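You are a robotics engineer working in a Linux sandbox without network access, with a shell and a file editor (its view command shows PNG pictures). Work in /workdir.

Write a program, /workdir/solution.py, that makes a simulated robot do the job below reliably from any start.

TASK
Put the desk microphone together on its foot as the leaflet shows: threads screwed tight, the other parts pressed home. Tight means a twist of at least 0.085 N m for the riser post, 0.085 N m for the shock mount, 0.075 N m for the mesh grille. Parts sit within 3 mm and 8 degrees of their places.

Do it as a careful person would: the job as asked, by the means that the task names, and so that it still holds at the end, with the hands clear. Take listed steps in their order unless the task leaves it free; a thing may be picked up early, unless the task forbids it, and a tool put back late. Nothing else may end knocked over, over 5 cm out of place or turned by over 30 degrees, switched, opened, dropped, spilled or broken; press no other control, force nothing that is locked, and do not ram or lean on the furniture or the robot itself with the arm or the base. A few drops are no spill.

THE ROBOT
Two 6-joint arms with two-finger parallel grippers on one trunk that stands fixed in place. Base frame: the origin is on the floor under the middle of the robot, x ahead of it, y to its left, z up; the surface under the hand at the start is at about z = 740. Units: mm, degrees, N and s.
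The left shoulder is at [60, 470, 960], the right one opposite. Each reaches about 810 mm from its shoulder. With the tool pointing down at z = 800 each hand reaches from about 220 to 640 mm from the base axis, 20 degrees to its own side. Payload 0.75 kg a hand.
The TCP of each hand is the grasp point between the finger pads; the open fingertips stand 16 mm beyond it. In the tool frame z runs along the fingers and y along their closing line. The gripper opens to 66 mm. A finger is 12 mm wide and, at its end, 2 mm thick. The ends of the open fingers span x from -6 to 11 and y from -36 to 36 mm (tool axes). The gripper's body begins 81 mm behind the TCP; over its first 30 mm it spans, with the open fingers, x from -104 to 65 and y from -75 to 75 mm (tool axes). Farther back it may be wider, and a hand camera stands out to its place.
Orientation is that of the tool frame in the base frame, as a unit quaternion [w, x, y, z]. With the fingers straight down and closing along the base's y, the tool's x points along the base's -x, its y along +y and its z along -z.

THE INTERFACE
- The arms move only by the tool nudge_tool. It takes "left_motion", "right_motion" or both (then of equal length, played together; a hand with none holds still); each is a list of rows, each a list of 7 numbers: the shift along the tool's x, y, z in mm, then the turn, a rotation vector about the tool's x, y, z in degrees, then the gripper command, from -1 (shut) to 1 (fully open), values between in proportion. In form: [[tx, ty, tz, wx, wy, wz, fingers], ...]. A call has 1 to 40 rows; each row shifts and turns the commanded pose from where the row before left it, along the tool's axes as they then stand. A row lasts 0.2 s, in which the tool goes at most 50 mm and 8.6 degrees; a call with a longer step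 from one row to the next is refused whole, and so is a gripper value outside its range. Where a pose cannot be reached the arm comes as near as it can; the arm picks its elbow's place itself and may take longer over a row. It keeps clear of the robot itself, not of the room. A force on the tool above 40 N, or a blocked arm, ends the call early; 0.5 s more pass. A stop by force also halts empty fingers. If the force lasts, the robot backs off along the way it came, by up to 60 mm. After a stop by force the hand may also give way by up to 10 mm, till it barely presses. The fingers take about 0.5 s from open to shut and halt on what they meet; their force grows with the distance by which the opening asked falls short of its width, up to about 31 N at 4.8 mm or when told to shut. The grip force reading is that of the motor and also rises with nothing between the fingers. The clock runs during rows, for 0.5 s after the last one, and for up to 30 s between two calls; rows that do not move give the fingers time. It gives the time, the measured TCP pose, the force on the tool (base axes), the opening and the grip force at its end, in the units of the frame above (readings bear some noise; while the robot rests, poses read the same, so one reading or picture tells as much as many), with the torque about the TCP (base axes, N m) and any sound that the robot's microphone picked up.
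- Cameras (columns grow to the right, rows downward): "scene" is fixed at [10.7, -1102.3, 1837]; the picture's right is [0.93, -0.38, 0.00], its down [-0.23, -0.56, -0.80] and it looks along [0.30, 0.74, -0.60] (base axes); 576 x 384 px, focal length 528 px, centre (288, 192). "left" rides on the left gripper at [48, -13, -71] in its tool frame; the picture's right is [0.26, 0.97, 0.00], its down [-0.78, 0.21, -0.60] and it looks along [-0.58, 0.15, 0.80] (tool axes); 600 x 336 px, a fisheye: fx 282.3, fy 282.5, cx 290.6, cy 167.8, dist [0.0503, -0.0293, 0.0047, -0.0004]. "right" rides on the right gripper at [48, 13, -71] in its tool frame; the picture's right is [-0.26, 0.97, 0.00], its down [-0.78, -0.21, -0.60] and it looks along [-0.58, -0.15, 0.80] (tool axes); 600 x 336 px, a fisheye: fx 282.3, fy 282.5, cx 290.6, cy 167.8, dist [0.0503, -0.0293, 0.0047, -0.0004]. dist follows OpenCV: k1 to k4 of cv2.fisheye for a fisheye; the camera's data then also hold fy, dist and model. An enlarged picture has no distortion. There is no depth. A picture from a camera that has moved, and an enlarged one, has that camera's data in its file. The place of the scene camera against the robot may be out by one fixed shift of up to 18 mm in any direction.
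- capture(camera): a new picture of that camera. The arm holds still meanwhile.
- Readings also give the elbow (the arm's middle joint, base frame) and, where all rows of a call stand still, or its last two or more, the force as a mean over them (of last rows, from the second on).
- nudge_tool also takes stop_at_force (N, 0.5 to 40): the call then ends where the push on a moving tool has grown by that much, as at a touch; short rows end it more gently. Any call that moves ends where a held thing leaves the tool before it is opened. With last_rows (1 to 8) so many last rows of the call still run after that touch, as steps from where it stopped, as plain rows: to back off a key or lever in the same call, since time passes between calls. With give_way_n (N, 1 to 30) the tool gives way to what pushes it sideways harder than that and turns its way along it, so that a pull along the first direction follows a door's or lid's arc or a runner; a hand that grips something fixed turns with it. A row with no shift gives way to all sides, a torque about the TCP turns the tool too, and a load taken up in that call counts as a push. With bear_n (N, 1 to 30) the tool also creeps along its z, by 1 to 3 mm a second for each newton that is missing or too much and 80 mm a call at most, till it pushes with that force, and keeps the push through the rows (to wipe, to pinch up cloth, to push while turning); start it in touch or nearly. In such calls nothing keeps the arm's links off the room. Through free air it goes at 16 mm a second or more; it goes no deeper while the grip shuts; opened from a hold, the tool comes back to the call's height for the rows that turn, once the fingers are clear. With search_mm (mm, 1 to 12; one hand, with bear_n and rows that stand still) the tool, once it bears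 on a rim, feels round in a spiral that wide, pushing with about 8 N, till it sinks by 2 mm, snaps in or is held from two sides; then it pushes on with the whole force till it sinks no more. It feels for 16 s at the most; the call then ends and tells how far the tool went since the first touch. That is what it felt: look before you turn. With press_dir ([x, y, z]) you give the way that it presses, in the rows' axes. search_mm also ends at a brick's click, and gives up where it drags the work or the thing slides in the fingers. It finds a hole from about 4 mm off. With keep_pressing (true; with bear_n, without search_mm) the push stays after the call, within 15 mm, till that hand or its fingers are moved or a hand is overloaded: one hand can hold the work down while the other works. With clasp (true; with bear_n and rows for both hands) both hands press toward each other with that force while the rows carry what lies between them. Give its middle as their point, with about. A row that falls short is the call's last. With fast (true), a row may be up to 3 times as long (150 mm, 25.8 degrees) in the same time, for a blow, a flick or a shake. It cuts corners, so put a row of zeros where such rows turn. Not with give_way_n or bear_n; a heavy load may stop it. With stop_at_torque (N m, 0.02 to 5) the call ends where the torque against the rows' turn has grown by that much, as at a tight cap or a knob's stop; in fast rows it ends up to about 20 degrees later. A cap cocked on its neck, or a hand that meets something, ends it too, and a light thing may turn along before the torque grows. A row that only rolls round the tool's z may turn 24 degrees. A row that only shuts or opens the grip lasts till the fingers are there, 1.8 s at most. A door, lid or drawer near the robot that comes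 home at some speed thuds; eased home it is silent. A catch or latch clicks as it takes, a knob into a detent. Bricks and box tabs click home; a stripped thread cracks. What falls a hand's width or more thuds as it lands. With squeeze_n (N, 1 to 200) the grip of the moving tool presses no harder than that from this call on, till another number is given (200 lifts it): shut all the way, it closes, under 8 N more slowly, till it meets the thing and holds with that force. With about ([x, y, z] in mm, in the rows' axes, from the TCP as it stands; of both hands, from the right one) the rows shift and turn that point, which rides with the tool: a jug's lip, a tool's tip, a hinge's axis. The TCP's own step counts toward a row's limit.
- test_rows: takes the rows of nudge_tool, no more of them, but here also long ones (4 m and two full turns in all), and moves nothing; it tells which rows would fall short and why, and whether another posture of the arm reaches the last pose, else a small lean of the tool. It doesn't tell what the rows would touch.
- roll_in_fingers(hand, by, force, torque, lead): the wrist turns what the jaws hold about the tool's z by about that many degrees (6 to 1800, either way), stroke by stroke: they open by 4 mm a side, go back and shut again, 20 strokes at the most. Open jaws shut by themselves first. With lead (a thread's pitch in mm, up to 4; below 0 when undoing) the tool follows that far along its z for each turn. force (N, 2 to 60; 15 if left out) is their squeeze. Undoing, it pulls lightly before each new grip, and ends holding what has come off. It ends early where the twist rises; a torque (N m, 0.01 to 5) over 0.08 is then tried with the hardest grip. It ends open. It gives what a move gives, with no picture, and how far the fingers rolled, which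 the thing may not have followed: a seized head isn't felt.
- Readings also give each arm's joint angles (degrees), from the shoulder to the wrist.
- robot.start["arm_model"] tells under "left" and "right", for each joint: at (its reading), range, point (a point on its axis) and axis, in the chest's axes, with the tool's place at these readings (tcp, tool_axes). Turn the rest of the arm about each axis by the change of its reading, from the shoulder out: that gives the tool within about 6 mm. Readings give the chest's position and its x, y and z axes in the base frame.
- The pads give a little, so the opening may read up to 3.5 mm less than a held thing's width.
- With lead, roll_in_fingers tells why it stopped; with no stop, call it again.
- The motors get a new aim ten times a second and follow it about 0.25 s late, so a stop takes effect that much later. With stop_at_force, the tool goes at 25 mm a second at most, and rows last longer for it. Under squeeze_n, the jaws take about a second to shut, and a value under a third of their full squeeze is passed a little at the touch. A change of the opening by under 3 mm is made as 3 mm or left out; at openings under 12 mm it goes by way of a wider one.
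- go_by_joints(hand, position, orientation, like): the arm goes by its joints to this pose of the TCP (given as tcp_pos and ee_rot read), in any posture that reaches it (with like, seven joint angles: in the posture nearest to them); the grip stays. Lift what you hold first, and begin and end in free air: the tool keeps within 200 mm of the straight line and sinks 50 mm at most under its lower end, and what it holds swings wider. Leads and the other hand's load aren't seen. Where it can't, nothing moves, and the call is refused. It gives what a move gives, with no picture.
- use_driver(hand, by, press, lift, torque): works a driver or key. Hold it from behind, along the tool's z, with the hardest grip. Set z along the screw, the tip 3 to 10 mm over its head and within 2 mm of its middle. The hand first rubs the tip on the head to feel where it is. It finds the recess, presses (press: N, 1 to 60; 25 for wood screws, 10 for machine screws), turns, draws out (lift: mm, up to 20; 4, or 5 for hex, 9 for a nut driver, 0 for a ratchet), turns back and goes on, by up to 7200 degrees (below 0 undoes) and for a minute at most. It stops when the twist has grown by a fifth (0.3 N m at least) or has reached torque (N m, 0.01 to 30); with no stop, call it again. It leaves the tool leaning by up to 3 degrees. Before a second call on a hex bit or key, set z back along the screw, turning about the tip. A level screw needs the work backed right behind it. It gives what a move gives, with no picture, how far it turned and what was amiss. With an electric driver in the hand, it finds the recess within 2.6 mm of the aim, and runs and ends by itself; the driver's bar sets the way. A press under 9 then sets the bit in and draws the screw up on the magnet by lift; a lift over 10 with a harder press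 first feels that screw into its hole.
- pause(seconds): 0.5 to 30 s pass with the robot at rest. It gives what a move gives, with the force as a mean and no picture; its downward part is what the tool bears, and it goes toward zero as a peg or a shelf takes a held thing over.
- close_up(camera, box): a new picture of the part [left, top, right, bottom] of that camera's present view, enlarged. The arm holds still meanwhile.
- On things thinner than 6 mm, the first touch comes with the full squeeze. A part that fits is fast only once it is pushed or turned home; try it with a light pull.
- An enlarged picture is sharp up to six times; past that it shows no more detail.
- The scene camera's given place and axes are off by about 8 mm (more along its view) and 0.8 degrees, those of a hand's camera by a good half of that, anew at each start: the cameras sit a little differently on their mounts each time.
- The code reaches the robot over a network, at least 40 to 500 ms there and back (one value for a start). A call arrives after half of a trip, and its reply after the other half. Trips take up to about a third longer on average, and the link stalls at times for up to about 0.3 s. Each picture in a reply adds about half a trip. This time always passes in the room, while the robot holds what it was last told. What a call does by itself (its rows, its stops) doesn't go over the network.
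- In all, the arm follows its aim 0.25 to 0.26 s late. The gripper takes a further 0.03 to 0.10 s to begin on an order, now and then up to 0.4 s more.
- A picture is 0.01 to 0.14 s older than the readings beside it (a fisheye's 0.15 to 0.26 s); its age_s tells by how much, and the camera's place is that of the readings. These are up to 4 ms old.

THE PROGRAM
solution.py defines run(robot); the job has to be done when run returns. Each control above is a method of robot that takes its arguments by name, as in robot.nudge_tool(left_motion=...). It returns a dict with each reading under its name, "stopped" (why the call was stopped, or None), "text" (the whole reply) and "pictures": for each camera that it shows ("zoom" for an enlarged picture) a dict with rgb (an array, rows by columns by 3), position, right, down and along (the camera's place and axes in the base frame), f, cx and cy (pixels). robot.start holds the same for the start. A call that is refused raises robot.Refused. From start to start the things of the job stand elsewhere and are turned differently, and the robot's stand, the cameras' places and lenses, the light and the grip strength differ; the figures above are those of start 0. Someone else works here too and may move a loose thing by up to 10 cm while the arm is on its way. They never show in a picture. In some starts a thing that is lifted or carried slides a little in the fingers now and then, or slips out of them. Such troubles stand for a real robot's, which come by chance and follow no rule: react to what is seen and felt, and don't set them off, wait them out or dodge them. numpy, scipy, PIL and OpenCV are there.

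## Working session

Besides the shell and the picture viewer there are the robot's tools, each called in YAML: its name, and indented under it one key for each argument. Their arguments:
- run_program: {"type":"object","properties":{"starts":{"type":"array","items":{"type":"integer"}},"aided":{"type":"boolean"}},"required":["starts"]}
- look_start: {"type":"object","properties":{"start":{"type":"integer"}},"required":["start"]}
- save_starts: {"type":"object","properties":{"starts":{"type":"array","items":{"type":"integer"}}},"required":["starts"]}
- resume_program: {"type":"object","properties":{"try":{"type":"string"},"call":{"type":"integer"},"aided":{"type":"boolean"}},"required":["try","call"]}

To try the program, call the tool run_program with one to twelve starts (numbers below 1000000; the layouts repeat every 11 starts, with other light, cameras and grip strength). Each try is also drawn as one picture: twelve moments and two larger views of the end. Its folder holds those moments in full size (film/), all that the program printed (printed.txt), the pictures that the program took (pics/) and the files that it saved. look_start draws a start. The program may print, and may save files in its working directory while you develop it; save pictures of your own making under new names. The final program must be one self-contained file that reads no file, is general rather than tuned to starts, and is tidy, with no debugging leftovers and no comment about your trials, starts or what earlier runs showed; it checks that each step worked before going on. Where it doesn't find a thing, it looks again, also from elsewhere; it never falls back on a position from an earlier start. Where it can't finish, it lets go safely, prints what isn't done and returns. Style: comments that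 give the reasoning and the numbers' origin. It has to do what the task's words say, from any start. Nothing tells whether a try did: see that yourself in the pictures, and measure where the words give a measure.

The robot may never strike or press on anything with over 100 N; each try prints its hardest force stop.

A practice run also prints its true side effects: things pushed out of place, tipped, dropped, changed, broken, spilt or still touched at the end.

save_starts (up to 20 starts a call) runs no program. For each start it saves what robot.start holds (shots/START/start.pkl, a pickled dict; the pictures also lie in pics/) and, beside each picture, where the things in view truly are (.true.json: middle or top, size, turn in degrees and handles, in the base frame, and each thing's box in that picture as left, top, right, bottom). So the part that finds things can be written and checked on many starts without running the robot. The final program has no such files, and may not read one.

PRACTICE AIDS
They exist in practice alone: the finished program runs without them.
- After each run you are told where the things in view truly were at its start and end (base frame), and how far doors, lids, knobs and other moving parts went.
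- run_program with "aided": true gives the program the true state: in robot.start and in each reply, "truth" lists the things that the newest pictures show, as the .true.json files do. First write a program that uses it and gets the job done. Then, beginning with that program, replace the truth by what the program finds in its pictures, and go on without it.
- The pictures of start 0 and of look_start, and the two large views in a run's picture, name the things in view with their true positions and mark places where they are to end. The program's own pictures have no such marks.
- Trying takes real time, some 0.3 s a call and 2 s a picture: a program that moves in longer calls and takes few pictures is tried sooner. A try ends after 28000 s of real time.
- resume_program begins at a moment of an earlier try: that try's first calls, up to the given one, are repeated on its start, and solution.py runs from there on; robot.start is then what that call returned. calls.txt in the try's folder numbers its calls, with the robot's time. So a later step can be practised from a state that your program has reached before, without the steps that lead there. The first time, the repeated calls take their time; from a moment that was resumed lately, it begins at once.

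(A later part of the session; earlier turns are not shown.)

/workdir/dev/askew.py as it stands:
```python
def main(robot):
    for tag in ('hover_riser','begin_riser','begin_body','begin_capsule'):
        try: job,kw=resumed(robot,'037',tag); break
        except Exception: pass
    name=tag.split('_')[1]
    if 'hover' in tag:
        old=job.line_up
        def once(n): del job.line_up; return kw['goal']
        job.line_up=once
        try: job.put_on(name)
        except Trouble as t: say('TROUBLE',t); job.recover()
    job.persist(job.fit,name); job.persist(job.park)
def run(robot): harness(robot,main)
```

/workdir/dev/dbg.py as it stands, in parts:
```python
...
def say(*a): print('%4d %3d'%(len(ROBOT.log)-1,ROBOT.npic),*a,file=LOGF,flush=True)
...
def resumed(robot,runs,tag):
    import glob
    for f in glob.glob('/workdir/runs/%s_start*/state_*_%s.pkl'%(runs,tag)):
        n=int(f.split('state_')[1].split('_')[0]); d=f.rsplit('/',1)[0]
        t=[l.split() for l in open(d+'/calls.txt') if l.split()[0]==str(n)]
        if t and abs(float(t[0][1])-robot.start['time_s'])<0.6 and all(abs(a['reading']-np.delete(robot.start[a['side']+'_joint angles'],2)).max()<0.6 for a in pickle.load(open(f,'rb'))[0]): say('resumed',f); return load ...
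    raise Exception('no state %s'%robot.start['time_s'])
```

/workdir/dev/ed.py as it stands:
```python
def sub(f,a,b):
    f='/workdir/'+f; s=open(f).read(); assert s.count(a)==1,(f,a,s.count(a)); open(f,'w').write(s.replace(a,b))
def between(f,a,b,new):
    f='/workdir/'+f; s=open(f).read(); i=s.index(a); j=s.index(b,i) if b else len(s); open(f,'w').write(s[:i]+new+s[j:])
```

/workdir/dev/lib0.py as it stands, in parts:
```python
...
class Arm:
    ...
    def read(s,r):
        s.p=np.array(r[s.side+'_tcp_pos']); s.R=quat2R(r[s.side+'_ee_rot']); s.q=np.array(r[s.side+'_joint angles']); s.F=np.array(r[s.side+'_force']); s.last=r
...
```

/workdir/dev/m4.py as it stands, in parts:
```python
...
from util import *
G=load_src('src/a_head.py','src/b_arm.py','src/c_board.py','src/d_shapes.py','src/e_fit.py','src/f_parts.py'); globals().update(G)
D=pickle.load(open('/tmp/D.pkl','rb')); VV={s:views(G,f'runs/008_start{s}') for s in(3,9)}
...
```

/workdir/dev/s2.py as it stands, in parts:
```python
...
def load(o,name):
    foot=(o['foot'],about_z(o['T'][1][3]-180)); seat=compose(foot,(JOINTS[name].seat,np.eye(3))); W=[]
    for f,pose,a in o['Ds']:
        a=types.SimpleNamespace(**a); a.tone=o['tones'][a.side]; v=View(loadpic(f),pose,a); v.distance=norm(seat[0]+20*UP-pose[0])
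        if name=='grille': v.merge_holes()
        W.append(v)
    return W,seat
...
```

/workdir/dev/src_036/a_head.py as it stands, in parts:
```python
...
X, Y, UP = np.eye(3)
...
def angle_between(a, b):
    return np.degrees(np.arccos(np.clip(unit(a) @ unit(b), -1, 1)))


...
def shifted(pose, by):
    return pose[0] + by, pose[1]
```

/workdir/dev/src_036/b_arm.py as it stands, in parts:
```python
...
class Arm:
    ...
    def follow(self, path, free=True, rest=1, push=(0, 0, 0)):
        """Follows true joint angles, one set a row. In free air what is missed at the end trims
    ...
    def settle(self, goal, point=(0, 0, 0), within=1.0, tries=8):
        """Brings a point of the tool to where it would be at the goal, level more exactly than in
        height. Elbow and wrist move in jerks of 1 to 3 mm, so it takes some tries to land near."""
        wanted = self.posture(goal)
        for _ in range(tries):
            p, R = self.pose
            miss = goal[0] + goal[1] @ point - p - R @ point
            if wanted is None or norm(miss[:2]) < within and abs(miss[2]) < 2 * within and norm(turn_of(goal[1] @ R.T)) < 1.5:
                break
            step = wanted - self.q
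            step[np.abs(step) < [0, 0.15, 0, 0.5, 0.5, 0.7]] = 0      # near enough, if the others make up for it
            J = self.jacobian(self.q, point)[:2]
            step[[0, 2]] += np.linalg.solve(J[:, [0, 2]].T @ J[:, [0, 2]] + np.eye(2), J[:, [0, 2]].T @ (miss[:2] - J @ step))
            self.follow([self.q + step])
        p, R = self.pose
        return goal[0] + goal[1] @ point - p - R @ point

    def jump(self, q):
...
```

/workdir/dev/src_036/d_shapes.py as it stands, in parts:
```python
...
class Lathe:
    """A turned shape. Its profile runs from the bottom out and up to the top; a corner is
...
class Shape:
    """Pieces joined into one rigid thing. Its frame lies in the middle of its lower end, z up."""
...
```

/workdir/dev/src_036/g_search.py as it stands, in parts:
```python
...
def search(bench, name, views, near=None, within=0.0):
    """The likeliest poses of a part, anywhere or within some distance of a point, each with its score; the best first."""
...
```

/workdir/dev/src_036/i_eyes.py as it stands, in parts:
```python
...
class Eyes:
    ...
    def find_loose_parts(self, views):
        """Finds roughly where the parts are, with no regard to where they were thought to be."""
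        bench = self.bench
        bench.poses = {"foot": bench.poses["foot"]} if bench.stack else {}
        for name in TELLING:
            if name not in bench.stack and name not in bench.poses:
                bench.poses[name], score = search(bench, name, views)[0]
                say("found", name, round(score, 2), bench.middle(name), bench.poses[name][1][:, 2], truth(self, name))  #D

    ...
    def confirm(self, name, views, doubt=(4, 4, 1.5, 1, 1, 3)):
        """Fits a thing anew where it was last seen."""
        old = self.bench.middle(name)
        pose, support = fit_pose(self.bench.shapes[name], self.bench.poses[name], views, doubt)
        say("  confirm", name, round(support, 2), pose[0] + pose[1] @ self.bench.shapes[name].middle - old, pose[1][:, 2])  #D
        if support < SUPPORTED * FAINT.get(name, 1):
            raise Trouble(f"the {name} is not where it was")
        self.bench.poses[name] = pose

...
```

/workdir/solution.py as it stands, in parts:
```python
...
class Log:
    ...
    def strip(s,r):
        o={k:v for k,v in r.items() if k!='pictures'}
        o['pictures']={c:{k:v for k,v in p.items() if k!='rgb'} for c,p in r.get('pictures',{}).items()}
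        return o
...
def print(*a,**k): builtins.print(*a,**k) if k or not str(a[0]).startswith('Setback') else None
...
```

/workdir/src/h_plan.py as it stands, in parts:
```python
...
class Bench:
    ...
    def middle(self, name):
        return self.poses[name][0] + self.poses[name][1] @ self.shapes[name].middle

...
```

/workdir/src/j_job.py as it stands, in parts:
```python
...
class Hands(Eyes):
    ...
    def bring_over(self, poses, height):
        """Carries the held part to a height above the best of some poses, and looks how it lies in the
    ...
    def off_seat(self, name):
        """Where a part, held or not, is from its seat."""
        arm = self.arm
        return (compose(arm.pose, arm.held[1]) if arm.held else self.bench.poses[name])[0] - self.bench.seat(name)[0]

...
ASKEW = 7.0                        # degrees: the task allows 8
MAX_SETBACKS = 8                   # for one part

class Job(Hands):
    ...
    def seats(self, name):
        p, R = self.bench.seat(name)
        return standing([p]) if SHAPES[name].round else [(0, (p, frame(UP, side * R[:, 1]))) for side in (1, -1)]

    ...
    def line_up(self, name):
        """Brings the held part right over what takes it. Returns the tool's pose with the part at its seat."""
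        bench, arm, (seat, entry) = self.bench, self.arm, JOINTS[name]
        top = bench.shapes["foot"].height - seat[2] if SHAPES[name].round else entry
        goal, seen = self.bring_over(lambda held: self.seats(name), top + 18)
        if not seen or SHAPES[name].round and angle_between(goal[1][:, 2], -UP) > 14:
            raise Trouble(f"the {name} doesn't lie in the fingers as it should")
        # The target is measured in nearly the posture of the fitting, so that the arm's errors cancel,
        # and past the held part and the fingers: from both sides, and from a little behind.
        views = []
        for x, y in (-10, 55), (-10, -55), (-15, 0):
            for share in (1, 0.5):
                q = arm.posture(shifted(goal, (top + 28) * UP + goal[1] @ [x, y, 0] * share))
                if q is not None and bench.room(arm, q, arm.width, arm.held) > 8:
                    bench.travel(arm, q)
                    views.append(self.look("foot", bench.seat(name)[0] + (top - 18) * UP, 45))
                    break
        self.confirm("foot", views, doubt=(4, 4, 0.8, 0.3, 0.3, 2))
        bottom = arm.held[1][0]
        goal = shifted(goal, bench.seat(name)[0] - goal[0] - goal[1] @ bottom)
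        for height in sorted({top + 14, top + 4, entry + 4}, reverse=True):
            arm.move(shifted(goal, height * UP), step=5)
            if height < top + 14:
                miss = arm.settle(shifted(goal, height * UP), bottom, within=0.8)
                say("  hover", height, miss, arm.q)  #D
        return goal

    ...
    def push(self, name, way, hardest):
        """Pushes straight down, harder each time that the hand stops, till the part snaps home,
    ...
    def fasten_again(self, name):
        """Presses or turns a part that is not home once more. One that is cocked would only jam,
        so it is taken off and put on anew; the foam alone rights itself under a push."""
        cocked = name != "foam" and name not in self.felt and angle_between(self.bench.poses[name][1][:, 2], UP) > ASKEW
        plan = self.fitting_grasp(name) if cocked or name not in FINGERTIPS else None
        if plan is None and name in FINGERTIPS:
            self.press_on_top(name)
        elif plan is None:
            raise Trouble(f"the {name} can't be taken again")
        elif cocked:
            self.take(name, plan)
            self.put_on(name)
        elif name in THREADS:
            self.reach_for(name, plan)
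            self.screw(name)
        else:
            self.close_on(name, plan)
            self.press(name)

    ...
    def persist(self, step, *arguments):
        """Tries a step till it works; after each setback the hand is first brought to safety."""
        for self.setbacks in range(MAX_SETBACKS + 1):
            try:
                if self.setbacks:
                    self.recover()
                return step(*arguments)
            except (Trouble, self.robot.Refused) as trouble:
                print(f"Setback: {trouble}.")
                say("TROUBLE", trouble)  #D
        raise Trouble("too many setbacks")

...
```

resume_program:
  try: "037_start71"
  call: 147
  aided: true

```text
start 71: the program ran to its end; ended at 291 s after 0 calls; force stops 0; side effects: guest riser is still touched; picture: runs/040_start71/film.png
truly, at the start (base frame, mm): stand foot middle [429.0, 42.0, 763.0], turned 140.0 degrees; riser post middle [592.0, 307.0, 758.0], turned -104.0 degrees; shock mount middle [471.0, 256.0, 767.0], turned -42.0 degrees; microphone body middle [664.0, 230.0, 767.0], turned 110.0 degrees; microphone capsule middle [483.0, 177.0, 763.0], turned -126.0 degrees; mesh grille middle [549.0, -122.0, 768.0], turned 115.0 degrees; foam windscreen middle [421.0, -159.0, 775.0], turned 120.0 degrees; pop filter middle [643.0, -48.0, 765.0], turned 0.0 degrees; beige project board middle [565.0, 70.0, 750.0], turned -90.0 degrees
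truly, at the end (base frame, mm): stand foot middle [308.0, 3.0, 756.0], turned 37.0 degrees; riser post middle [308.0, 2.0, 799.0], turned -117.0 degrees; shock mount middle [471.0, 256.0, 767.0], turned -42.0 degrees; microphone body middle [664.0, 230.0, 767.0], turned 110.0 degrees; microphone capsule middle [483.0, 177.0, 763.0], turned -126.0 degrees; mesh grille middle [549.0, -122.0, 768.0], turned 115.0 degrees; foam windscreen middle [421.0, -159.0, 775.0], turned 120.0 degrees; pop filter middle [643.0, -48.0, 765.0], turned 0.0 degrees; beige project board middle [565.0, 70.0, 750.0], turned -90.0 degrees
t access local variable 'job' where it is not associated with a value
```

resume_program:
  try: "037_start68"
  call: 563
  aided: true

```text
start 68: the program ran to its end; ended at 1390 s after 73 calls; force stops 1, the hardest at 40 N; side effects: none; picture: runs/041_start68/film.png
truly, at the start (base frame, mm): stand foot middle [459.0, 90.0, 764.0], turned -1.0 degrees; riser post middle [455.0, -24.0, 758.0], turned 121.0 degrees; shock mount middle [533.0, 266.0, 767.0], turned 129.0 degrees; microphone body middle [667.0, 90.0, 767.0], turned -180.0 degrees; microphone capsule middle [567.0, 67.0, 763.0], turned 174.0 degrees; mesh grille middle [507.0, -168.0, 768.0], turned -68.0 degrees; foam windscreen middle [423.0, -139.0, 775.0], turned -111.0 degrees; pop filter middle [643.0, -48.0, 765.0], turned 0.0 degrees; beige project board middle [565.0, 70.0, 750.0], turned -90.0 degrees
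truly, at the end (base frame, mm): stand foot middle [297.0, -11.0, 756.0], turned 31.0 degrees; riser post middle [297.0, -11.0, 784.0], turned 86.0 degrees; shock mount middle [297.0, -11.0, 817.0], turned 61.0 degrees; microphone body middle [297.0, -11.0, 849.0], turned -69.0 degrees; microphone capsule middle [297.0, -11.0, 892.0], turned 9.0 degrees; mesh grille middle [506.0, -169.0, 768.0], turned -68.0 degrees; foam windscreen middle [423.0, -139.0, 775.0], turned -111.0 degrees; pop filter middle [643.0, -48.0, 765.0], turned 0.0 degrees
```

```bash
cd /workdir; cut -c1-230 runs/040_start71/dbg.txt | head -24; echo; cut -c1-230 runs/041_start68/dbg.txt | head -60
```

```text
Traceback (most recent call last):
  File "solution.py", line 2299, in harness
    try: f(ROBOT)
         ~^^^^^^^
  File "solution.py", line 2322, in main
    job.persist(job.fit,name); job.persist(job.park)
    ^^^
UnboundLocalError: cannot access local variable 'job' where it is not associated with a value
   0   0 END robot 291 s, real 0 s, cpu 0 s

   0   0 resumed /workdir/runs/037_start68/state_563_begin_capsule.pkl
   0   0 STATE begin_capsule 563
   4   2 check capsule 0.76 [0.32 0.55 8.32] 37.5 foot [299.53 -11.6  741.55] <293 -19 896 y96 t38> <297 -11 756 y31 t0> 1.24
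   4   2 take capsule right [ 62.45  15.24 109.1   -0.61  18.17   2.56] 1.9 [ 0.  0. 20.]
   6   3   confirm capsule 0.85 [-0.58  0.26 -0.52] [-0.28 -0.54  0.79]
  10   3   at [1.83 0.17 3.4 ] [-3.4 -7.8  1.8]
  11   3   width 24.5
  14   4   in hand capsule [0.98, 0.75, 0.35, 0.15, 0.28, 0.31, 0.23, 0.79, 0.79, 0.7, 0.98] [ 0.41 -1.1   1.66] [ 0.03 -0.01 -1.  ] was [1.22 0.   2.09] [ 0.  0. -1.] 24.5
  21   7   confirm foot 0.56 [-0.3 -0.7 -0. ] [0. 0. 1.]
  23   7   hover 14 [-0.2  -0.53 -1.05] [62.74 36.6  63.38 -0.57 81.35  3.  ]
  24   7   hover 13.0 [-0.22 -0.34 -0.57] [62.74 36.68 63.52 -0.6  81.19  3.18]
  24   7 STATE hover_capsule 587
  25   7   down [0.62 0.55 4.28] F [2.8 5.1 9.5] Tz -0.00 w 24.5 <297 -11 896 y88 t1> <297 -11 756 y31 t0>
  26   8   in hand capsule [0.96, 0.65, 0.73, 0.2, 0.28, 0.39, 0.46, 0.78, 0.82, 0.9, 0.96] [ 0.42 -1.22  1.62] [ 0.02 -0.02 -1.  ] was [ 0.41 -1.1   1.66] [ 0.03 -0.01 -1.  ] 24.5
  26   8   sunk? [-0.13  0.19  4.35] F [2.8 5.1 9.5] Tz -0.00 w 24.5 <297 -11 896 y88 t1> <297 -11 756 y31 t0>
  27   8   press 4 3.0 [0.   0.   4.35] F [ 3.09  4.7  14.78] Tz -0.02 w 24.5 <297 -11 894 y88 t1> <297 -11 756 y31 t0>
  28   8   press 9 2.8 [0.   0.   4.35] F [ 2.93  2.41 15.25] Tz -0.03 w 24.5 <297 -11 894 y88 t1> <297 -11 756 y31 t0>
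  29   8   press 14 2.5 [0.   0.   4.35] F [ 4.23  5.43 20.68] Tz 0.02 w 24.5 <297 -11 894 y88 t1> <297 -11 756 y31 t0>
  30   8   press 19 2.5 [0.   0.   4.35] F [ 4.59  5.75 23.17] Tz -0.01 w 24.5 <297 -11 894 y88 t1> <297 -11 756 y31 t0>
  37  10 check capsule 0.69 [-0.36 -0.    3.4 ] 9.2 foot [299.36 -11.85 741.85] <298 -13 895 y88 t9> <297 -11 756 y31 t0> 1.15
  37  10 take capsule right [ 58.9   34.64  69.05   9.32  75.12 -83.42] 0.3 [ 0.  0. 20.]
  39  11   confirm capsule 0.88 [ 0.47  0.13 -0.16] [ 0.12 -0.1   0.99]
  42  11   at [0.3  0.71 0.07] [2.4 2.7 4.3]
  43  11   width 24.2
  46  12   in hand capsule [0.96, 0.59, 0.7, 0.22, 0.21, 0.22, 0.19, 0.34, 0.81, 0.8, 0.96] [ 2.84 -0.69  3.6 ] [ 0.  0. -1.] was [2.93 0.   3.77] [-0.  0. -1.] 24.2
  53  15   confirm foot 0.62 [ 0.02 -0.32 -0.22] [-0.  0.  1.]
  56  15   hover 14 [-0.63  0.44  1.04] [62.43 36.06 64.32 -0.08 79.72  1.78]
  58  15   hover 13.0 [-0.31  0.28 -0.8 ] [62.33 36.39 63.59  0.23 80.53  2.43]
  58  15 STATE hover_capsule 621
  59  15   down [0.37 0.68 4.42] F [2.8 5.2 8.9] Tz 0.02 w 24.5 <297 -11 896 y9 t1> <297 -11 756 y31 t0>
  60  16   in hand capsule [0.95, 0.64, 0.89, 0.2, 0.29, 0.3, 0.43, 0.65, 0.81, 0.89, 0.95] [ 2.84 -0.9   3.58] [-0.  0. -1.] was [ 2.84 -0.69  3.6 ] [ 0.  0. -1.] 24.5
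  60  16   sunk? [-0.22  0.49  4.35] F [2.8 5.2 8.9] Tz 0.02 w 24.5 <297 -11 896 y9 t1> <297 -11 756 y31 t0>
  61  16   press 4 3.1 [0.   0.   4.35] F [ 3.76  6.99 14.4 ] Tz 0.00 w 24.5 <297 -11 894 y9 t0> <297 -11 756 y31 t0>
  62  16   press 9 3.1 [0.   0.   4.35] F [ 1.49 -0.09 11.56] Tz 0.03 w 24.5 <297 -11 894 y9 t0> <297 -11 756 y31 t0>
  63  16   press 14 3.0 [0.   0.   4.35] F [ 2.03  0.49 14.66] Tz 0.02 w 24.5 <297 -11 894 y9 t1> <297 -11 756 y31 t0>
  64  16   press 19 2.2 [0.   0.   4.35] F [-2.3  -7.19 13.98] Tz -0.01 w 24.5 <297 -11 894 y9 t1> <297 -11 756 y31 t0>
  65  16   press 24 0.3 [0.   0.   4.35] F [ 1.51 -0.28 21.45] Tz -0.01 w 24.5 <297 -11 892 y9 t1> <297 -11 756 y31 t0>
  72  18 check capsule 0.73 [-0.08 -0.07  0.1 ] 0.2 foot [299.46 -12.09 741.73] <297 -11 892 y9 t1> <297 -11 756 y31 t0> 1.22
  73  18 END robot 1390 s, real 226 s, cpu 29 s
```

```bash
cd /workdir; python3 - <<'EOF'
exec(open('/workdir/dev/ed.py').read())
sub('dev/dbg.py',"and all(abs(a['reading']-np.delete(robot.start[a['side']+'_joint angles'],2)).max()<0.6 for a in pickle.load(open(f,'rb'))[0])","and all(abs(a['reading']-np.delete(robot.start[a['side']+'_joint angles'],2)).max()<1.5 for S in [pickle.load(open(f,'rb'))] for a in [S[0][S[2]]])")
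sub('dev/dbg.py',"robot.start['time_s'])<0.6 and","robot.start['time_s'])<2.5 and")
f='src/j_job.py'
sub(f,'''        """Presses or turns a part that is not home once more. One that is cocked would only jam,
        so it is taken off and put on anew; the foam alone rights itself under a push."""
        cocked = name != "foam" and name not in self.felt and angle_between(self.bench.poses[name][1][:, 2], UP) > ASKEW
''','''        """Presses or turns a part that is not home once more. One that is cocked would only jam,
        so it is taken off and put on anew."""
        cocked = name not in self.felt and angle_between(self.bench.poses[name][1][:, 2], UP) > RIGHTED.get(name, ASKEW)
''')
sub(f,'''MAX_SETBACKS = 8 ''','''RIGHTED = {"capsule": 15, "foam": 90}      # a push on top rights these from so many degrees
MAX_SETBACKS = 8 ''')
EOF
grep -E "^ *14[5-8] " runs/037_start71/calls.txt | cut -c1-100; ./build.sh dev/log.py dev/dbg.py dev/askew.py
```

```text
145 288.7 s nudge_tool
146 289.9 s nudge_tool
147 290.9 s nudge_tool
148 293.3 s nudge_tool
```

resume_program:
  try: "037_start71"
  call: 147
  aided: true

```text
start 71: the program ran to its end; ended at 451 s after 67 calls; force stops 0; side effects: none; picture: runs/042_start71/film.png
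truly, at the start (base frame, mm): stand foot middle [429.0, 42.0, 763.0], turned 140.0 degrees; riser post middle [592.0, 307.0, 758.0], turned -104.0 degrees; shock mount middle [471.0, 256.0, 767.0], turned -42.0 degrees; microphone body middle [664.0, 230.0, 767.0], turned 110.0 degrees; microphone capsule middle [483.0, 177.0, 763.0], turned -126.0 degrees; mesh grille middle [549.0, -122.0, 768.0], turned 115.0 degrees; foam windscreen middle [421.0, -159.0, 775.0], turned 120.0 degrees; pop filter middle [643.0, -48.0, 765.0], turned 0.0 degrees; beige project board middle [565.0, 70.0, 750.0], turned -90.0 degrees
truly, at the end (base frame, mm): stand foot middle [306.0, 8.0, 756.0], turned 35.0 degrees; riser post middle [306.0, 8.0, 784.0], turned -139.0 degrees; shock mount middle [471.0, 256.0, 767.0], turned -42.0 degrees; microphone body middle [664.0, 230.0, 767.0], turned 110.0 degrees; microphone capsule middle [483.0, 177.0, 763.0], turned -126.0 degrees; mesh grille middle [549.0, -122.0, 768.0], turned 115.0 degrees; foam windscreen middle [421.0, -159.0, 775.0], turned 120.0 degrees; pop filter middle [643.0, -48.0, 765.0], turned 0.0 degrees
```

resume_program:
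  try: "037_start72"
  call: 146
  aided: true

```text
start 72: the program ran to its end; ended at 629 s after 142 calls; force stops 0; side effects: none; picture: runs/043_start72/film.png
truly, at the start (base frame, mm): stand foot middle [442.0, 11.0, 763.0], turned -5.0 degrees; riser post middle [520.0, -171.0, 758.0], turned 107.0 degrees; shock mount middle [483.0, 160.0, 767.0], turned 145.0 degrees; microphone body middle [644.0, 7.0, 767.0], turned -147.0 degrees; microphone capsule middle [577.0, -209.0, 763.0], turned -11.0 degrees; mesh grille middle [447.0, -274.0, 768.0], turned 120.0 degrees; foam windscreen middle [541.0, -337.0, 770.0], turned -153.0 degrees; pop filter middle [650.0, -176.0, 765.0], turned -1.0 degrees; beige project board middle [574.0, -57.0, 750.0], turned -91.0 degrees; microphone leaflet middle [833.0, -188.0, 873.0], turned -87.0 degrees
truly, at the end (base frame, mm): stand foot middle [310.0, 0.0, 756.0], turned 36.0 degrees; riser post middle [310.0, 0.0, 784.0], turned 21.0 degrees; shock mount middle [482.0, 160.0, 767.0], turned 145.0 degrees; microphone body middle [643.0, 7.0, 767.0], turned -147.0 degrees; microphone capsule middle [577.0, -209.0, 763.0], turned -11.0 degrees; mesh grille middle [447.0, -274.0, 768.0], turned 120.0 degrees; foam windscreen middle [541.0, -337.0, 770.0], turned -153.0 degrees; pop filter middle [650.0, -176.0, 765.0], turned -1.0 degrees; teal t-shirt middle [580.0, 670.0, 742.0], its own corners (two of the hem, then the upper outer ends) [[213.0, 919.0, 742.0], [213.0, 421.0, 742.0], [763.0, 308.0, 741.0], [762.0, 1032.0, 741.0]], the middle of its top edge [893.0, 670.0, 742.0], 100% lying open
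```

```bash
cd /workdir; cut -c1-230 runs/042_start71/dbg.txt | head -14; echo; cut -c1-230 runs/043_start72/dbg.txt | head -14
```

```text
   0   0 resumed /workdir/runs/037_start71/state_147_hover_riser.pkl
   0   0 STATE hover_riser 147
   1   0   down [ 1.71 -4.5   9.31] F [ 3.7 -4.9 11.3] Tz -0.06 w 18.9 <310 -2 795 y-121 t9> <308 3 756 y37 t0>
   2   1   in hand riser [0.45, 0.38, 0.36, 0.3, 0.28, 0.23, 0.31, 0.5, 0.69, 0.18, 0.69] [ 3.07 -0.72  3.74] [-0.19 -0.01 -0.98] was [ 4.15 -0.71  4.45] [-0.01 -0.   -1.  ] 18.9
   2   1   sunk? [ 0.77 -2.01 10.53] F [ 3.7 -4.9 11.3] Tz -0.06 w 18.9 <310 -2 795 y-121 t9> <308 3 756 y37 t0>
   4   1   searched [-0.12  0.73  4.25] F [ 1.1 -1.9 -2.2] Tz 0.02 w 18.9 <310 0 789 y-122 t8> <308 3 756 y37 t0>
   5   2   in hand riser [0.66, 0.35, 0.49, 0.27, 0.29, 0.26, 0.27, 0.31, 0.31, 0.23, 0.66] [ 3.55 -0.81  3.11] [-0.17 -0.01 -0.99] was [ 3.07 -0.72  3.74] [-0.19 -0.01 -0.98] 18.9
   5   2   sunk? [0.03 0.24 4.78] F [ 1.1 -1.9 -2.2] Tz 0.02 w 18.9 <310 0 789 y-122 t8> <308 3 756 y37 t0>
   6   2   righted [ 0.88 -0.56  4.03] F [ 4.6 -9.6 -1.6] Tz -0.01 w 18.9 <309 2 789 y-123 t0> <309 2 756 y37 t0>
  12   3   confirm riser 0.56 [ 1.29  0.07 -0.57] [ 0. -0.  1.]
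  14   3   width 18.9
  17   3   stroke 269 False 3.2 [0.39 1.61 2.08] F [ 0.9 -0.5  2.8] Tz -0.09 w 18.9 <309 3 788 y-31 t0> <309 3 756 y37 t0>
  21   4   confirm riser 0.55 [-1.01  0.02  0.17] [ 0. -0.  1.]
  22   4   width 18.9

   0   0 resumed /workdir/runs/037_start72/state_146_hover_riser.pkl
   0   0 STATE hover_riser 146
   1   0   down [ 0.32  2.26 10.71] F [-1.3 -2.4 12.5] Tz -0.01 w 18.9 <313 5 796 y-49 t1> <313 2 756 y35 t0>
   2   1   in hand riser [0.72, 0.38, 0.48, 0.3, 0.27, 0.22, 0.18, 0.29, 0.36, 0.25, 0.72] [1.24 0.41 2.86] [-0.02  0.   -1.  ] was [1.41 0.28 2.94] [ 0.01  0.   -1.  ] 18.9
   2   1   sunk? [-0.09  2.56 10.78] F [-1.3 -2.4 12.5] Tz -0.01 w 18.9 <313 5 796 y-49 t1> <313 2 756 y35 t0>
   4   1   searched [-2.05 -4.81  3.71] F [ 0.7  1.7 -0.2] Tz -0.04 w 18.9 <310 -4 790 y-46 t17> <313 2 756 y35 t0>
   5   2   in hand riser [0.27, 0.21, 0.13, 0.21, 0.18, 0.19, 0.26, 0.12, 0.09, 0.3, 0.47] [ 2.7   0.72 -4.85] [ 0.49  0.02 -0.87] was [1.24 0.41 2.86] [-0.02  0.   -1.  ] 18.9
   5   2   sunk? [ 4.04  6.31 15.62] F [ 0.7  1.7 -0.2] Tz -0.04 w 18.9 <310 -4 790 y-46 t17> <313 2 756 y35 t0>
   8   3   in hand riser [0.43, 0.14, 0.22, 0.42, 0.35, 0.15, 0.24, 0.17, 0.15, 0.16, 0.43] [ 2.5   0.78 -6.55] [ 0.59  0.02 -0.81] was [ 2.7   0.72 -4.85] [ 0.49  0.02 -0.87] 18.9
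   9   3 TROUBLE the riser doesn't lie in the fingers as it should
  12   4   in hand riser [0.53, 0.15, 0.23, 0.35, 0.2, 0.27, 0.33, 0.26, 0.22, 0.23, 0.53] [ 2.49  0.9  -7.23] [ 0.57  0.03 -0.82] was [ 2.5   0.78 -6.55] [ 0.59  0.02 -0.81] 18.9
  14   5   in hand riser [0.45, 0.32, 0.08, 0.4, 0.14, 0.2, 0.25, 0.31, 0.22, 0.26, 0.45] [ 2.02  1.02 -7.14] [ 0.57  0.03 -0.82] was [ 2.49  0.9  -7.23] [ 0.57  0.03 -0.82] 18.9
  17   5 put riser [46.52 50.34 75.13 -0.14 89.56 -3.44] [-0.63  0.75 -8.29] [-5.6 -4.  15.8]
  24   7 study foot 1.21 0.72 [308.76   3.81 739.41] [0. 0. 1.] -55 <313 2 756 y35 t0>
```

```bash
cd /workdir; cat > final.sh <<'EOF'
#!/bin/bash
# builds the stripped program
cd /workdir; python3 - <<'PY'
import glob,re
parts=[''.join(l for l in open(f) if not l.rstrip().endswith('#D')).strip('\n') for f in sorted(glob.glob('src/*.py'))]
open('solution.py','w').write('\n\n\n'.join(parts)+'\n')
PY
python3 -m py_compile solution.py && wc solution.py
EOF
chmod +x final.sh; ./final.sh; grep -n -E "\bsay\(|status\(|truth|save_state|pickle|open\(" solution.py
cat > dev/lint.py <<'EOF'
import ast,builtins,sys,collections
src=open('/workdir/solution.py').read(); T=ast.parse(src)
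loads=collections.Counter(n.id for n in ast.walk(T) if isinstance(n,ast.Name) and isinstance(n.ctx,ast.Load))
attrs=collections.Counter(n.attr for n in ast.walk(T) if isinstance(n,ast.Attribute) and isinstance(n.ctx,ast.Load))
stores={n.id for n in ast.walk(T) if isinstance(n,ast.Name) and isinstance(n.ctx,ast.Store)}|{a.arg for a in ast.walk(T) if isinstance(a,ast.arg)}
defs={n.name for n in ast.walk(T) if isinstance(n,(ast.FunctionDef,ast.ClassDef))}
imps={(a.asname or a.name) for n in ast.walk(T) if isinstance(n,(ast.Import,ast.ImportFrom)) for a in n.names}
exc={n.name for n in ast.walk(T) if isinstance(n,ast.ExceptHandler) and n.name}
print('undefined',[n for n in loads if n not in stores|defs|imps|exc and not hasattr(builtins,n)])
print('unused defs',[n for n in defs|imps if not loads[n] and not attrs[n]])
print('unused globals',[t.id for n in T.body if isinstance(n,ast.Assign) for t in ast.walk(n) if isinstance(t,ast.Name) and isinstance(t.ctx,ast.Store) and not loads[t.id]])
print('unused attrs',{n.attr for n in ast.walk(T) if isinstance(n,ast.Attribute) and isinstance(n.ctx,ast.Store) and not attrs[n.attr]})
for f in ast.walk(T):
    if isinstance(f,ast.FunctionDef):
        L={n.id for n in ast.walk(f) if isinstance(n,ast.Name) and isinstance(n.ctx,ast.Load)}
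        S={n.id for n in ast.walk(f) if isinstance(n,ast.Name) and isinstance(n.ctx,ast.Store)}|{a.arg for a in ast.walk(f) if isinstance(a,ast.arg)}
        if S-L-{'_','self'}: print(f.name,f.lineno,S-L-{'_','self'})
print('long lines',[(i+1,len(l)) for i,l in enumerate(src.split('\n')) if len(l)>140])
EOF
python3 dev/lint.py
```

```text
  2202  15486 117686 solution.py
undefined []
unused defs ['run']
unused globals []
unused attrs set()
find_loose_parts 1533 {'score'}
confirm 1625 {'old'}
line_up 1953 {'miss', 'held'}
long lines [(927, 145), (928, 145), (930, 142), (933, 164), (936, 146), (939, 170), (944, 142), (1180, 146)]
```

```bash
cd /workdir; grep -l Traceback runs/03[6-7]*/dbg.txt runs/02[4-7]*/dbg.txt; sed -n '925,946p;1180p' solution.py; cat src/c_board.py
```

```text
runs/024_start11/dbg.txt
runs/024_start12/dbg.txt
runs/024_start13/dbg.txt
runs/024_start14/dbg.txt
runs/024_start16/dbg.txt
runs/024_start18/dbg.txt
runs/024_start19/dbg.txt
runs/025_start22/dbg.txt
runs/025_start23/dbg.txt
runs/025_start24/dbg.txt
runs/025_start25/dbg.txt
runs/025_start26/dbg.txt
runs/025_start27/dbg.txt
runs/025_start28/dbg.txt
runs/025_start29/dbg.txt
runs/025_start30/dbg.txt
runs/025_start31/dbg.txt
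runs/025_start32/dbg.txt
    "mount": Shape(
        Lathe((0, 12, 0, "black"), (4.9, 12, 0, "black"), (4.9, 0, 0, "black"), (12, 0, 1, "black"), (12, 14, 0, "black"),
              (22, 14, 1, "black"), (22, 20, 0, "black"), (25, 26, 0, "black"), (29, 26, 1, "black"), (29, 38, 1, "black"), (26, 38, 1, "black"),
              (26, 27, 0, "black"), (22, 27, 0, "black"), (22, 32, 1, "black"), (19.3, 32, 1, "black"), (19.3, 18, 1, "black"), (0, 18, 0, ""))),
    "body": Shape(
        Lathe((0, 0, 0, "satin"), (17, 0, 1, "satin"), (19, 2, 0, "satin"), (19, 58, 1, "black"), (19, 62, 1, "black"), (16.3, 62, 0, "gold"),
              (16.3, 70, 1, "gold"), (5.7, 70, 1, "black"), (5.7, 60, 0, "black"), (0, 60, 0, ""))),
    "capsule": Shape(
        Lathe((0, 0, 0, "gold"), (5.3, 0, 1, "gold"), (5.3, 10, 0, "white"), (12, 10, 0, "white"), (13, 11, 0, "white"), (13, 27, 0, "white"), (12, 28, 0, "white"),
              (11, 28, 1, "gold"), (11, 31, 1, "gold"), (0, 31, 0, "")), step=2),
    "grille": Shape(
        Lathe((0, 45, 0, "black"), (17, 35, 0, "black"), (17, 0, 1, "steel"), (20, 0, 1, "steel"), (19.4, 10, 1, "steel"), (19.3, 36, 0, "steel"),
              (18, 41.8, 0, "steel"), (14, 47.3, 0, "steel"), (7.4, 50.3, 0, "steel"), (0, 51.6, 0, ""))),
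    "foam": Shape(
        Lathe((0, 50, 0, "orange"), (19, 40, 0, "orange"), (19, 0, 1, "orange"), (26, 0, 0, "orange"), (27, 2, 0, "orange"), (27, 38, 0, "orange"), (25, 47, 0, "orange"),
              (19, 55, 0, "orange"), (10, 59, 0, "orange"), (0, 60, 0, ""))),
    "filter": Shape(
        Box((-6, -2.3, 0), (6, 2.3, 18), "steel"), Box((-7.4, -6.3, 19), (7.4, 6.3, 53.5), "black", False),
        Lathe((0, 50, 0, "black"), (3.5, 50, 0, "black"), (3.5, 121, 0, "black"), (0, 121, 0, "")),
        Lathe((0, -2, 0, "black"), (33, -2, 0, "black"), (33, -4, 1, "black"), (38, -4, 1, "black"), (38, 4, 1, "black"), (33, 4, 1, "black"),
              (33, 2, 0, "black"), (0, 2, 0, ""), place=(158 * UP, frame(Y, UP))), step=4),
}
            for x, y, a, b, h in [(-55, 112, 4, 4, 8), (-40, 185, 4, 4, 8), (25, 105, 10, 10, 13), (78, -57, 12, 10, 10), (78, -185, 12, 10, 13)]]
# ---------------------------------------------------------------------------------------------
# Pictures, the board, and the calibration of the arms on its grid
# ---------------------------------------------------------------------------------------------

# The project board as measured in pictures: 250 x 500 mm, 8 mm thick, with a 20 mm grid drawn
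# from its middle. Its own frame lies in the middle of its top, with y along the long side.
BOARD_HALF = np.array([125.0, 250.0])
BOARD_Z = TABLE_Z + 8
CELL = 20.0


def camera_pose(picture):
    u, _, v = np.linalg.svd(np.stack([picture["right"], picture["down"], picture["along"]], 1))
    return np.array(picture["position"], float), u @ v


class View:
    """A picture without distortion and the pose of its camera."""

    def __init__(self, picture, pose, arm=None):
        self.rgb, self.f, self.pose, self.arm = picture["rgb"], picture["f"], pose, arm
        self.centre = np.array([picture["cx"], picture["cy"]]) - 0.5
        self.size = np.array(self.rgb.shape[1::-1])
        self.distance = (pose[0][2] - BOARD_Z) / max(-pose[1][2, 2], 0.6)      # to what it shows, roughly
        self.plain, self.blur = self.rgb, (None, None)      # for finding edges
        self.hidden = np.zeros(self.rgb.shape[:2], np.uint8)      # behind the hand's own fingers
        if arm:
            self.reading = arm.reading
            for finger in fingers(arm.width, grown=1.2):
                for piece in np.concatenate([finger[:, :-1], finger[:, 1:]]).swapaxes(0, 1):      # slice by slice
                    self.fill(self.hidden, piece, arm.mount)

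    @property
    def log(self):
        return np.log(self.rgb.astype(np.float32) + 8)      # in logs, light and shade only add

    def clues(self):
        return Clues(self)

    def project(self, points, pose=None):
        p, R = pose or self.pose
        local = (points - p) @ R
        return local[..., :2] / np.maximum(local[..., 2:], 1e-3) * self.f + self.centre

    def fill(self, mask, points, pose=None):
        """Marks the pixels of the convex thing that some points span."""
        p, R = pose or self.pose
        points = points[(points - p) @ R[:, 2] > 8]      # in front of the lens
        if len(points):
            cv2.fillConvexPoly(mask, cv2.convexHull(np.clip(self.project(points, pose), -2e4, 2e4).astype(np.int32)), 1)

    def cover(self, lumps, pose):
        """The pixels that some lumps of a shape take up."""
        mask = np.zeros_like(self.hidden)
        for points in lumps:
            self.fill(mask, points @ pose[1].T + pose[0])
        return mask

    def rays(self, pixels):
        """Directions of pixels in the camera's axes."""
        return np.concatenate([(pixels - self.centre) / self.f, np.ones(pixels.shape[:-1] + (1,))], -1)

    def shows(self, pixels, border=2):
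        return np.all((pixels >= border) & (pixels <= self.size - 1 - border), -1)

    def free(self, pixels):
        return self.shows(pixels, 4) & (self.sample(self.hidden, pixels) == 0)

    def blurred(self, step):
        """The picture in logs, fit to be read at steps of so many pixels."""
        level = int(np.round(np.log2(step)))
        if level != self.blur[0]:
            self.blur = level, cv2.GaussianBlur(np.log(self.plain.astype(np.float32) + 8), (0, 0), 0.7 * 2 ** level)
        return self.blur[1]

    def merge_holes(self):
        """A mesh's holes, 2 mm apart, would give edges everywhere. So the holes are spread over it in red and
        blue, and the wire in green: that paints it an even green, and leaves all else as it is."""
        size = int(1.3 * self.f / self.distance) * 2 + 1
        disc = cv2.getStructuringElement(cv2.MORPH_ELLIPSE, (size, size))
        self.plain = cv2.morphologyEx(self.rgb, cv2.MORPH_OPEN, disc)
        self.plain[..., 1] = cv2.morphologyEx(self.rgb[..., 1], cv2.MORPH_CLOSE, disc)

    def sample(self, image, pixels):
        """Nearest values of an image; pixels outside take the border's."""
        u, v = np.moveaxis(np.clip(pixels + 0.5, 0, self.size - 1).astype(int), -1, 0)
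        return image[v, u]


def outline_votes(view, camera, places):
    """For each place of the board's middle (camera in the board's axes), along how much of its
    outline the picture turns from the greyish board to the yellower wood."""
    smooth = cv2.GaussianBlur(view.log, (0, 0), 1.2)
    yellow = np.where(smooth.mean(-1) > np.log(55), smooth[..., 0] - smooth[..., 2], np.nan)
    points, outward = [], []
    for axis, side in itertools.product((0, 1), (-1, 1)):
        for along in np.arange(4 - BOARD_HALF[1 - axis], BOARD_HALF[1 - axis], 8):
            outward.append(side * np.eye(3)[axis])
            points.append(outward[-1] * BOARD_HALF[axis] + along * np.eye(3)[1 - axis])
    inside, outside = (view.project(places[:, None] + points + by * np.array(outward), camera) for by in (-4, 4))
    step = view.sample(yellow, outside) - view.sample(yellow, inside)
    return ((step > 0.1) & (step < 0.7) & view.shows(inside) & view.shows(outside)).sum(1)


def find_board(view):
    """The board's pose in a picture of the scene camera, as good as that camera's: some 3 cm."""
    places = np.array([[x, y, BOARD_Z] for x in range(380, 760, 4) for y in range(-300, 300, 8)])
    best = 0, None
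    for yaw in range(-12, 13, 3):
        R = about_z(yaw)
        votes = outline_votes(view, compose(inverse((np.zeros(3), R)), view.pose), places @ R)
        if votes.max() > best[0]:
            best = votes.max(), (places[votes.argmax()], R)
    return best[1] if best[0] >= 40 else None      # a fifth of the outline


def grid_points(view, camera):
    """Rays to points on the grid's faint lines, which coordinate each line fixes, and weights."""
    fine = 0.5
    x, y = np.meshgrid(*(np.arange(-half - 40, half + 40, fine) for half in BOARD_HALF), indexing="ij")
    plane = np.stack([x, y, 0 * x], -1)
    pixels = view.project(plane, camera).astype(np.float32)
    sharp = view.f * camera[0][2] / ((plane - camera[0]) ** 2).sum(-1) > 0.55      # pixels per mm
    grey = view.log.mean(-1)
    soft = cv2.GaussianBlur(view.log, (0, 0), 1.5)
    clutter = ((ndimage.gaussian_gradient_magnitude(grey, 1.6) > 0.022) | (soft.mean(-1) < np.log(60))
               | (soft[..., 0] - soft[..., 2] < 0.05))          # edges, dark things, grey things
    clutter = ndimage.maximum_filter(clutter, 7)
    usable = ndimage.minimum_filter(view.shows(pixels) & sharp & ~view.sample(clutter, pixels), 7)
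    flat = cv2.remap(grey, pixels, None, cv2.INTER_LINEAR)
    found = []
    for axis in (0, 1):
        # Lines are few grey levels above the grain, so they are smoothed along their length.
        ridge = -ndimage.gaussian_filter(flat, np.roll([1.3, 5], axis), order=np.roll([2, 0], axis))
        before, after = np.roll(ridge, 1, axis), np.roll(ridge, -1, axis)
        crest = usable & (ridge > 0.0012) & (ridge >= ndimage.maximum_filter1d(ridge, 21, axis))
        crest &= np.indices(crest.shape)[1 - axis] % 8 == 0
        exact = (before - after)[crest] / (2 * (before + after - 2 * ridge)[crest] - 1e-9) * fine
        rays = view.rays(view.project(plane[crest] + exact[:, None] * np.eye(3)[axis], camera))
        found.append((rays, np.full(len(rays), axis), np.minimum(ridge[crest] / 0.004, 1)))
    return [np.concatenate(column) for column in zip(*found)]


def fit_grid(view, camera):
    """The camera's pose in the board's frame, up to whole cells, from a guess that may be 8 degrees
    out: the fit starts on a clear patch of grid and grows from it. None without enough grid."""
    rays, axis, weight = grid_points(view, camera)
    if len(rays) < 150:
        return None

    def on_board(change):
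        p, directions = camera[0] + change[3:], rays @ (turn(change[:3]) @ camera[1]).T
        return (p - directions * (p[2] / directions[:, 2])[:, None])[:, :2]

    def across(change):
        return on_board(change)[np.arange(len(rays)), axis]

    spots = on_board(np.zeros(6))
    seeds = spots[::max(1, len(spots) // 150)]
    near = np.exp(-0.5 * (norm(seeds[:, None] - spots) / 22) ** 2)
    phase = weight * np.exp(2j * np.pi * across(np.zeros(6)) / CELL)
    waves = np.stack([near[:, axis == k] @ phase[axis == k] for k in (0, 1)], 1)
    promise = np.abs(waves).prod(1)
    prior = np.diag(1 / np.array([4, 4, 4, 30, 30, 10.0]) ** 2)
    best = 0, None
    for _ in range(3):
        seed = promise.argmax()
        promise *= norm(seeds - seeds[seed]) > 50
        first = np.r_[0, 0, 0, -np.angle(waves[seed]) * CELL / (2 * np.pi), 0]
        change = first.copy()
        for radius, limit in np.repeat([(25, 4.5), (30, 3), (40, 3), (55, 2.3), (75, 2.3), (100, 2.3), (140, 1.8),
                                        (200, 1.5), (300, 1.5), (600, 1), (600, 0.75)], 2, 0):
            now = across(change)
            J = np.stack([(across(change + 0.01 * e) - now) / 0.01 for e in np.eye(6)], 1)
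            miss = (now + CELL / 2) % CELL - CELL / 2
            w = weight * (norm(spots - seeds[seed]) < radius) * np.maximum(0, 1 - (miss / limit) ** 2) ** 2 / 0.09
            change -= np.linalg.solve(J.T @ (J * w[:, None]) + prior, J.T @ (w * miss) + prior @ (change - first))
        count = min(((np.abs(miss) < 0.4) & (axis == k)).sum() for k in (0, 1))
        if count > best[0]:
            best = count, (camera[0] + change[3:], turn(change[:3]) @ camera[1])
    return best[1] if best[0] >= 70 else None


def calibrate(arm, views, board):
    """Fits the arm's joint offsets and its camera's mount to pictures of the grid.
    Returns the board's pose as this arm finds it, and how many pictures agree with the fit."""
    seen = [(view, fit_grid(view, compose(inverse(board), view.pose))) for view in views]
    seen = [(view, camera) for view, camera in seen if camera is not None]
    if len(seen) < 4:
        return board, 0
    # Offsets of joints 2 to 6 (the first one's goes into the board's pose), the mount's shift and
    # turn, the board's shift and turn; the spreads are those that the robot's description gives.
    spread = np.r_[[3.0] * 5, [4.0] * 3, [0.4] * 3, 50, 50, 1, 5]

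    def apply(x):
        arm.offset = np.r_[0, x[:5]]
        arm.mount = arm.given_mount[0] + x[5:8], arm.given_mount[1] @ turn(x[8:11])
        return board[0] + x[11:14], board[1] @ about_z(x[14])

    def misses(x):
        to_board = inverse(apply(x))
        rows = []
        for view, camera in seen:
            p, R = compose(to_board, compose(arm.forward(view.reading + arm.offset), arm.mount))
            rows.append(np.r_[p - camera[0], turn_of(R @ camera[1].T)])
        return np.array(rows)

    def solve(x, sideways):
        cells = np.round(misses(x)[:, :2] / CELL) * CELL
        scale = np.array([sideways, sideways, 0.4, 0.06, 0.06, 0.06])
        scaled = lambda x: ((misses(x) - np.pad(cells, ((0, 0), (0, 4)))) / scale).ravel()
        # Large misses count less and less, so that one bad picture does not spoil the rest.
        return least_squares(lambda x: np.r_[np.arcsinh(scaled(x)), x / spread], x, x_scale=spread).x

    # Tilt and height don't depend on which cell is which; they fix the offsets well enough to tell.
    x = solve(np.zeros(15), 1e4)
    phase = np.angle(np.exp(2j * np.pi * misses(x)[:, :2] / CELL).sum(0)) * CELL / (2 * np.pi)
    x[11:14] += apply(x)[1] @ np.r_[phase, 0]
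    x = solve(solve(x, 2.0), 0.4)
    miss = misses(x)
    miss[:, :2] = (miss[:, :2] + CELL / 2) % CELL - CELL / 2
    agreeing = ((norm(miss[:, :3]) < 1.5) & (norm(miss[:, 3:]) < 0.3)).sum()
    # The board's outline tells the whole cells.
    board = apply(x)
    cells = CELL * np.array([[i, j, 0] for i in range(-5, 6) for j in range(-5, 6)])
    votes = 0
    for view in views:
        view.pose = compose(arm.forward(view.reading + arm.offset), arm.mount)
        votes = votes + outline_votes(view, compose(inverse(board), view.pose), cells)
    return shifted(board, board[1] @ cells[votes.argmax()]), agreeing


def join_arms(arms, boards):
    """Each arm found the board in a frame of its own. Returns the one pose of the board that puts
    both shoulders where they are given, and turns and shifts the arms to agree with it."""
    left, right = (board[1].T @ (arm.shoulder - board[0]) for arm, board in zip(arms, boards))
    R = about_z(bearing(arms[0].shoulder - arms[1].shoulder) - bearing(left - right))
    p = (arms[0].shoulder + arms[1].shoulder - R @ (left + right)) / 2
    p[2] = BOARD_Z
    for arm, board, shoulder in zip(arms, boards, (left, right)):
        arm.offset[0] = arm.sign * bearing((R @ board[1].T)[:, 0])
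        arm.shift = p + R @ shoulder - arm.shoulder
    return p, R


PARKED = np.array([-10.0, -20, 110, 0, 85, 0])      # beside the work, hand down, over the table

# Where the hand's camera looks for calibration, and how: the spot on the board (y toward the arm's
# own side), the tool's lean away from the shoulder and across that way, and its roll. Offsets show
# only in postures that differ; together the views also cover the arm's half of the board.
SURVEY = [(-70, 190, 0, 0, 0), (20, 200, 25, -20, 50), (-20, 130, 10, 25, 110), (40, 60, 35, 10, 40),
          (-60, 20, 15, -25, -10), (30, 90, 30, -10, -60), (-60, 130, -5, 15, -110), (-40, 60, 20, 20, -30)]


def survey_postures(arm, board):
    for x, y, outward, across, roll in SURVEY:
        spot = board[0] + board[1] @ [x, -arm.sign * y, 0]
        away = about_z(bearing(spot - arm.shoulder))
        for more in (0, 10, 20, 30):
            R = away @ turn([arm.sign * across, -outward - more, 0]) @ about_z(arm.sign * roll) @ TOOL_DOWN
            sight = R @ arm.mount[1] @ unit([0, -0.25, 1])      # the free part of the picture
            # The TCP stays 150 mm over the board: well above the parts even with 35 mm of error.
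            height = 150 + (R @ arm.mount[0])[2]
            p = spot + sight * height / sight[2] - R @ arm.mount[0]
            q = arm.posture((p, R))
            if q is not None and p[0] < board[0][0] + 60:
                yield q
                break
```

```bash
cd /workdir; cat > /tmp/e2.py <<'EOF'
exec(open('/workdir/dev/ed.py').read())
f='src/i_eyes.py'
sub(f,'''        old = self.bench.middle(name)
''','''        old = self.bench.middle(name)  #D
''')
sub(f,'''                bench.poses[name], score = search(bench, name, views)[0]
                say("found", name, round(score, 2), bench''','''                bench.poses[name], _ = search(bench, name, views)[0]
                say("found", name, round(_, 2), bench''')
f='src/j_job.py'
sub(f,'''                miss = arm.settle(shifted(goal, height * UP), bottom, within=0.8)
                say("  hover", height, miss, arm.q)  #D''','''                arm.settle(shifted(goal, height * UP), bottom, within=0.8)
                say("  hover", height, self.off_seat(name) - height * UP, arm.q)  #D''')
sub(f,"self.bring_over(lambda held: self.seats(name), top + 18)","self.bring_over(lambda _: self.seats(name), top + 18)")
sub(f,'''            except (Trouble, self.robot.Refused) as trouble:''','''            except (Trouble, self.robot.Refused, ValueError) as trouble:      # the last: a fit had nothing to go on''')
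sub(f,'''                say("TROUBLE", trouble)  #D''','''                say("TROUBLE", trouble, traceback.format_exc() * isinstance(trouble, ValueError))  #D''')
f='src/b_arm.py'
sub(f,'''            self.follow([self.q + step])
        p, R = self.pose
        return goal[0] + goal[1] @ point - p - R @ point
''','''            self.follow([self.q + step])
''')
f='src/f_parts.py'
between(f,'''    "mount": Shape(''','''    "filter": Shape(''','''    "mount": Shape(
        Lathe((0, 12, 0, "black"), (4.9, 12, 0, "black"), (4.9, 0, 0, "black"), (12, 0, 1, "black"), (12, 14, 0, "black"),
              (22, 14, 1, "black"), (22, 20, 0, "black"), (25, 26, 0, "black"), (29, 26, 1, "black"), (29, 38, 1, "black"),
              (26, 38, 1, "black"), (26, 27, 0, "black"), (22, 27, 0, "black"), (22, 32, 1, "black"), (19.3, 32, 1, "black"),
              (19.3, 18, 1, "black"), (0, 18, 0, ""))),
    "body": Shape(
        Lathe((0, 0, 0, "satin"), (17, 0, 1, "satin"), (19, 2, 0, "satin"), (19, 58, 1, "black"), (19, 62, 1, "black"),
              (16.3, 62, 0, "gold"), (16.3, 70, 1, "gold"), (5.7, 70, 1, "black"), (5.7, 60, 0, "black"), (0, 60, 0, ""))),
    "capsule": Shape(
        Lathe((0, 0, 0, "gold"), (5.3, 0, 1, "gold"), (5.3, 10, 0, "white"), (12, 10, 0, "white"), (13, 11, 0, "white"),
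              (13, 27, 0, "white"), (12, 28, 0, "white"), (11, 28, 1, "gold"), (11, 31, 1, "gold"), (0, 31, 0, "")), step=2),
    "grille": Shape(
        Lathe((0, 45, 0, "black"), (17, 35, 0, "black"), (17, 0, 1, "steel"), (20, 0, 1, "steel"), (19.4, 10, 1, "steel"),
              (19.3, 36, 0, "steel"), (18, 41.8, 0, "steel"), (14, 47.3, 0, "steel"), (7.4, 50.3, 0, "steel"), (0, 51.6, 0, ""))),
    "foam": Shape(
        Lathe((0, 50, 0, "orange"), (19, 40, 0, "orange"), (19, 0, 1, "orange"), (26, 0, 0, "orange"), (27, 2, 0, "orange"),
              (27, 38, 0, "orange"), (25, 47, 0, "orange"), (19, 55, 0, "orange"), (10, 59, 0, "orange"), (0, 60, 0, ""))),
''')
sub(f,'''        Lathe((0, -2, 0, "black"), (33, -2, 0, "black"), (33, -4, 1, "black"), (38, -4, 1, "black"), (38, 4, 1, "black"), (33, 4, 1, "black"),
              (33, 2, 0, "black"), (0, 2, 0, ""),''','''        Lathe((0, -2, 0, "black"), (33, -2, 0, "black"), (33, -4, 1, "black"), (38, -4, 1, "black"), (38, 4, 1, "black"),
              (33, 4, 1, "black"), (33, 2, 0, "black"), (0, 2, 0, ""),''')
f='src/h_plan.py'
sub(f,'''            for x, y, a, b, h in [(-55, 112, 4, 4, 8), (-40, 185, 4, 4, 8), (25, 105, 10, 10, 13), (78, -57, 12, 10, 10), (78, -185, 12, 10, 13)]]''','''            for x, y, a, b, h in [(-55, 112, 4, 4, 8), (-40, 185, 4, 4, 8), (25, 105, 10, 10, 13),
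                                  (78, -57, 12, 10, 10), (78, -185, 12, 10, 13)]]''')
EOF
python3 /tmp/e2.py; grep -n "= arm.settle\|= self.arm.settle\|return arm.settle" src/*.py; ./final.sh; python3 dev/lint.py; head -5 dev/log.py
```

```text
  2201  15476 117656 solution.py
undefined []
unused defs ['run']
unused globals []
unused attrs set()
long lines []


# ---- development harness (not part of the final program) ----
import pickle, time, traceback
np.set_printoptions(suppress=True, linewidth=200, precision=2)
```

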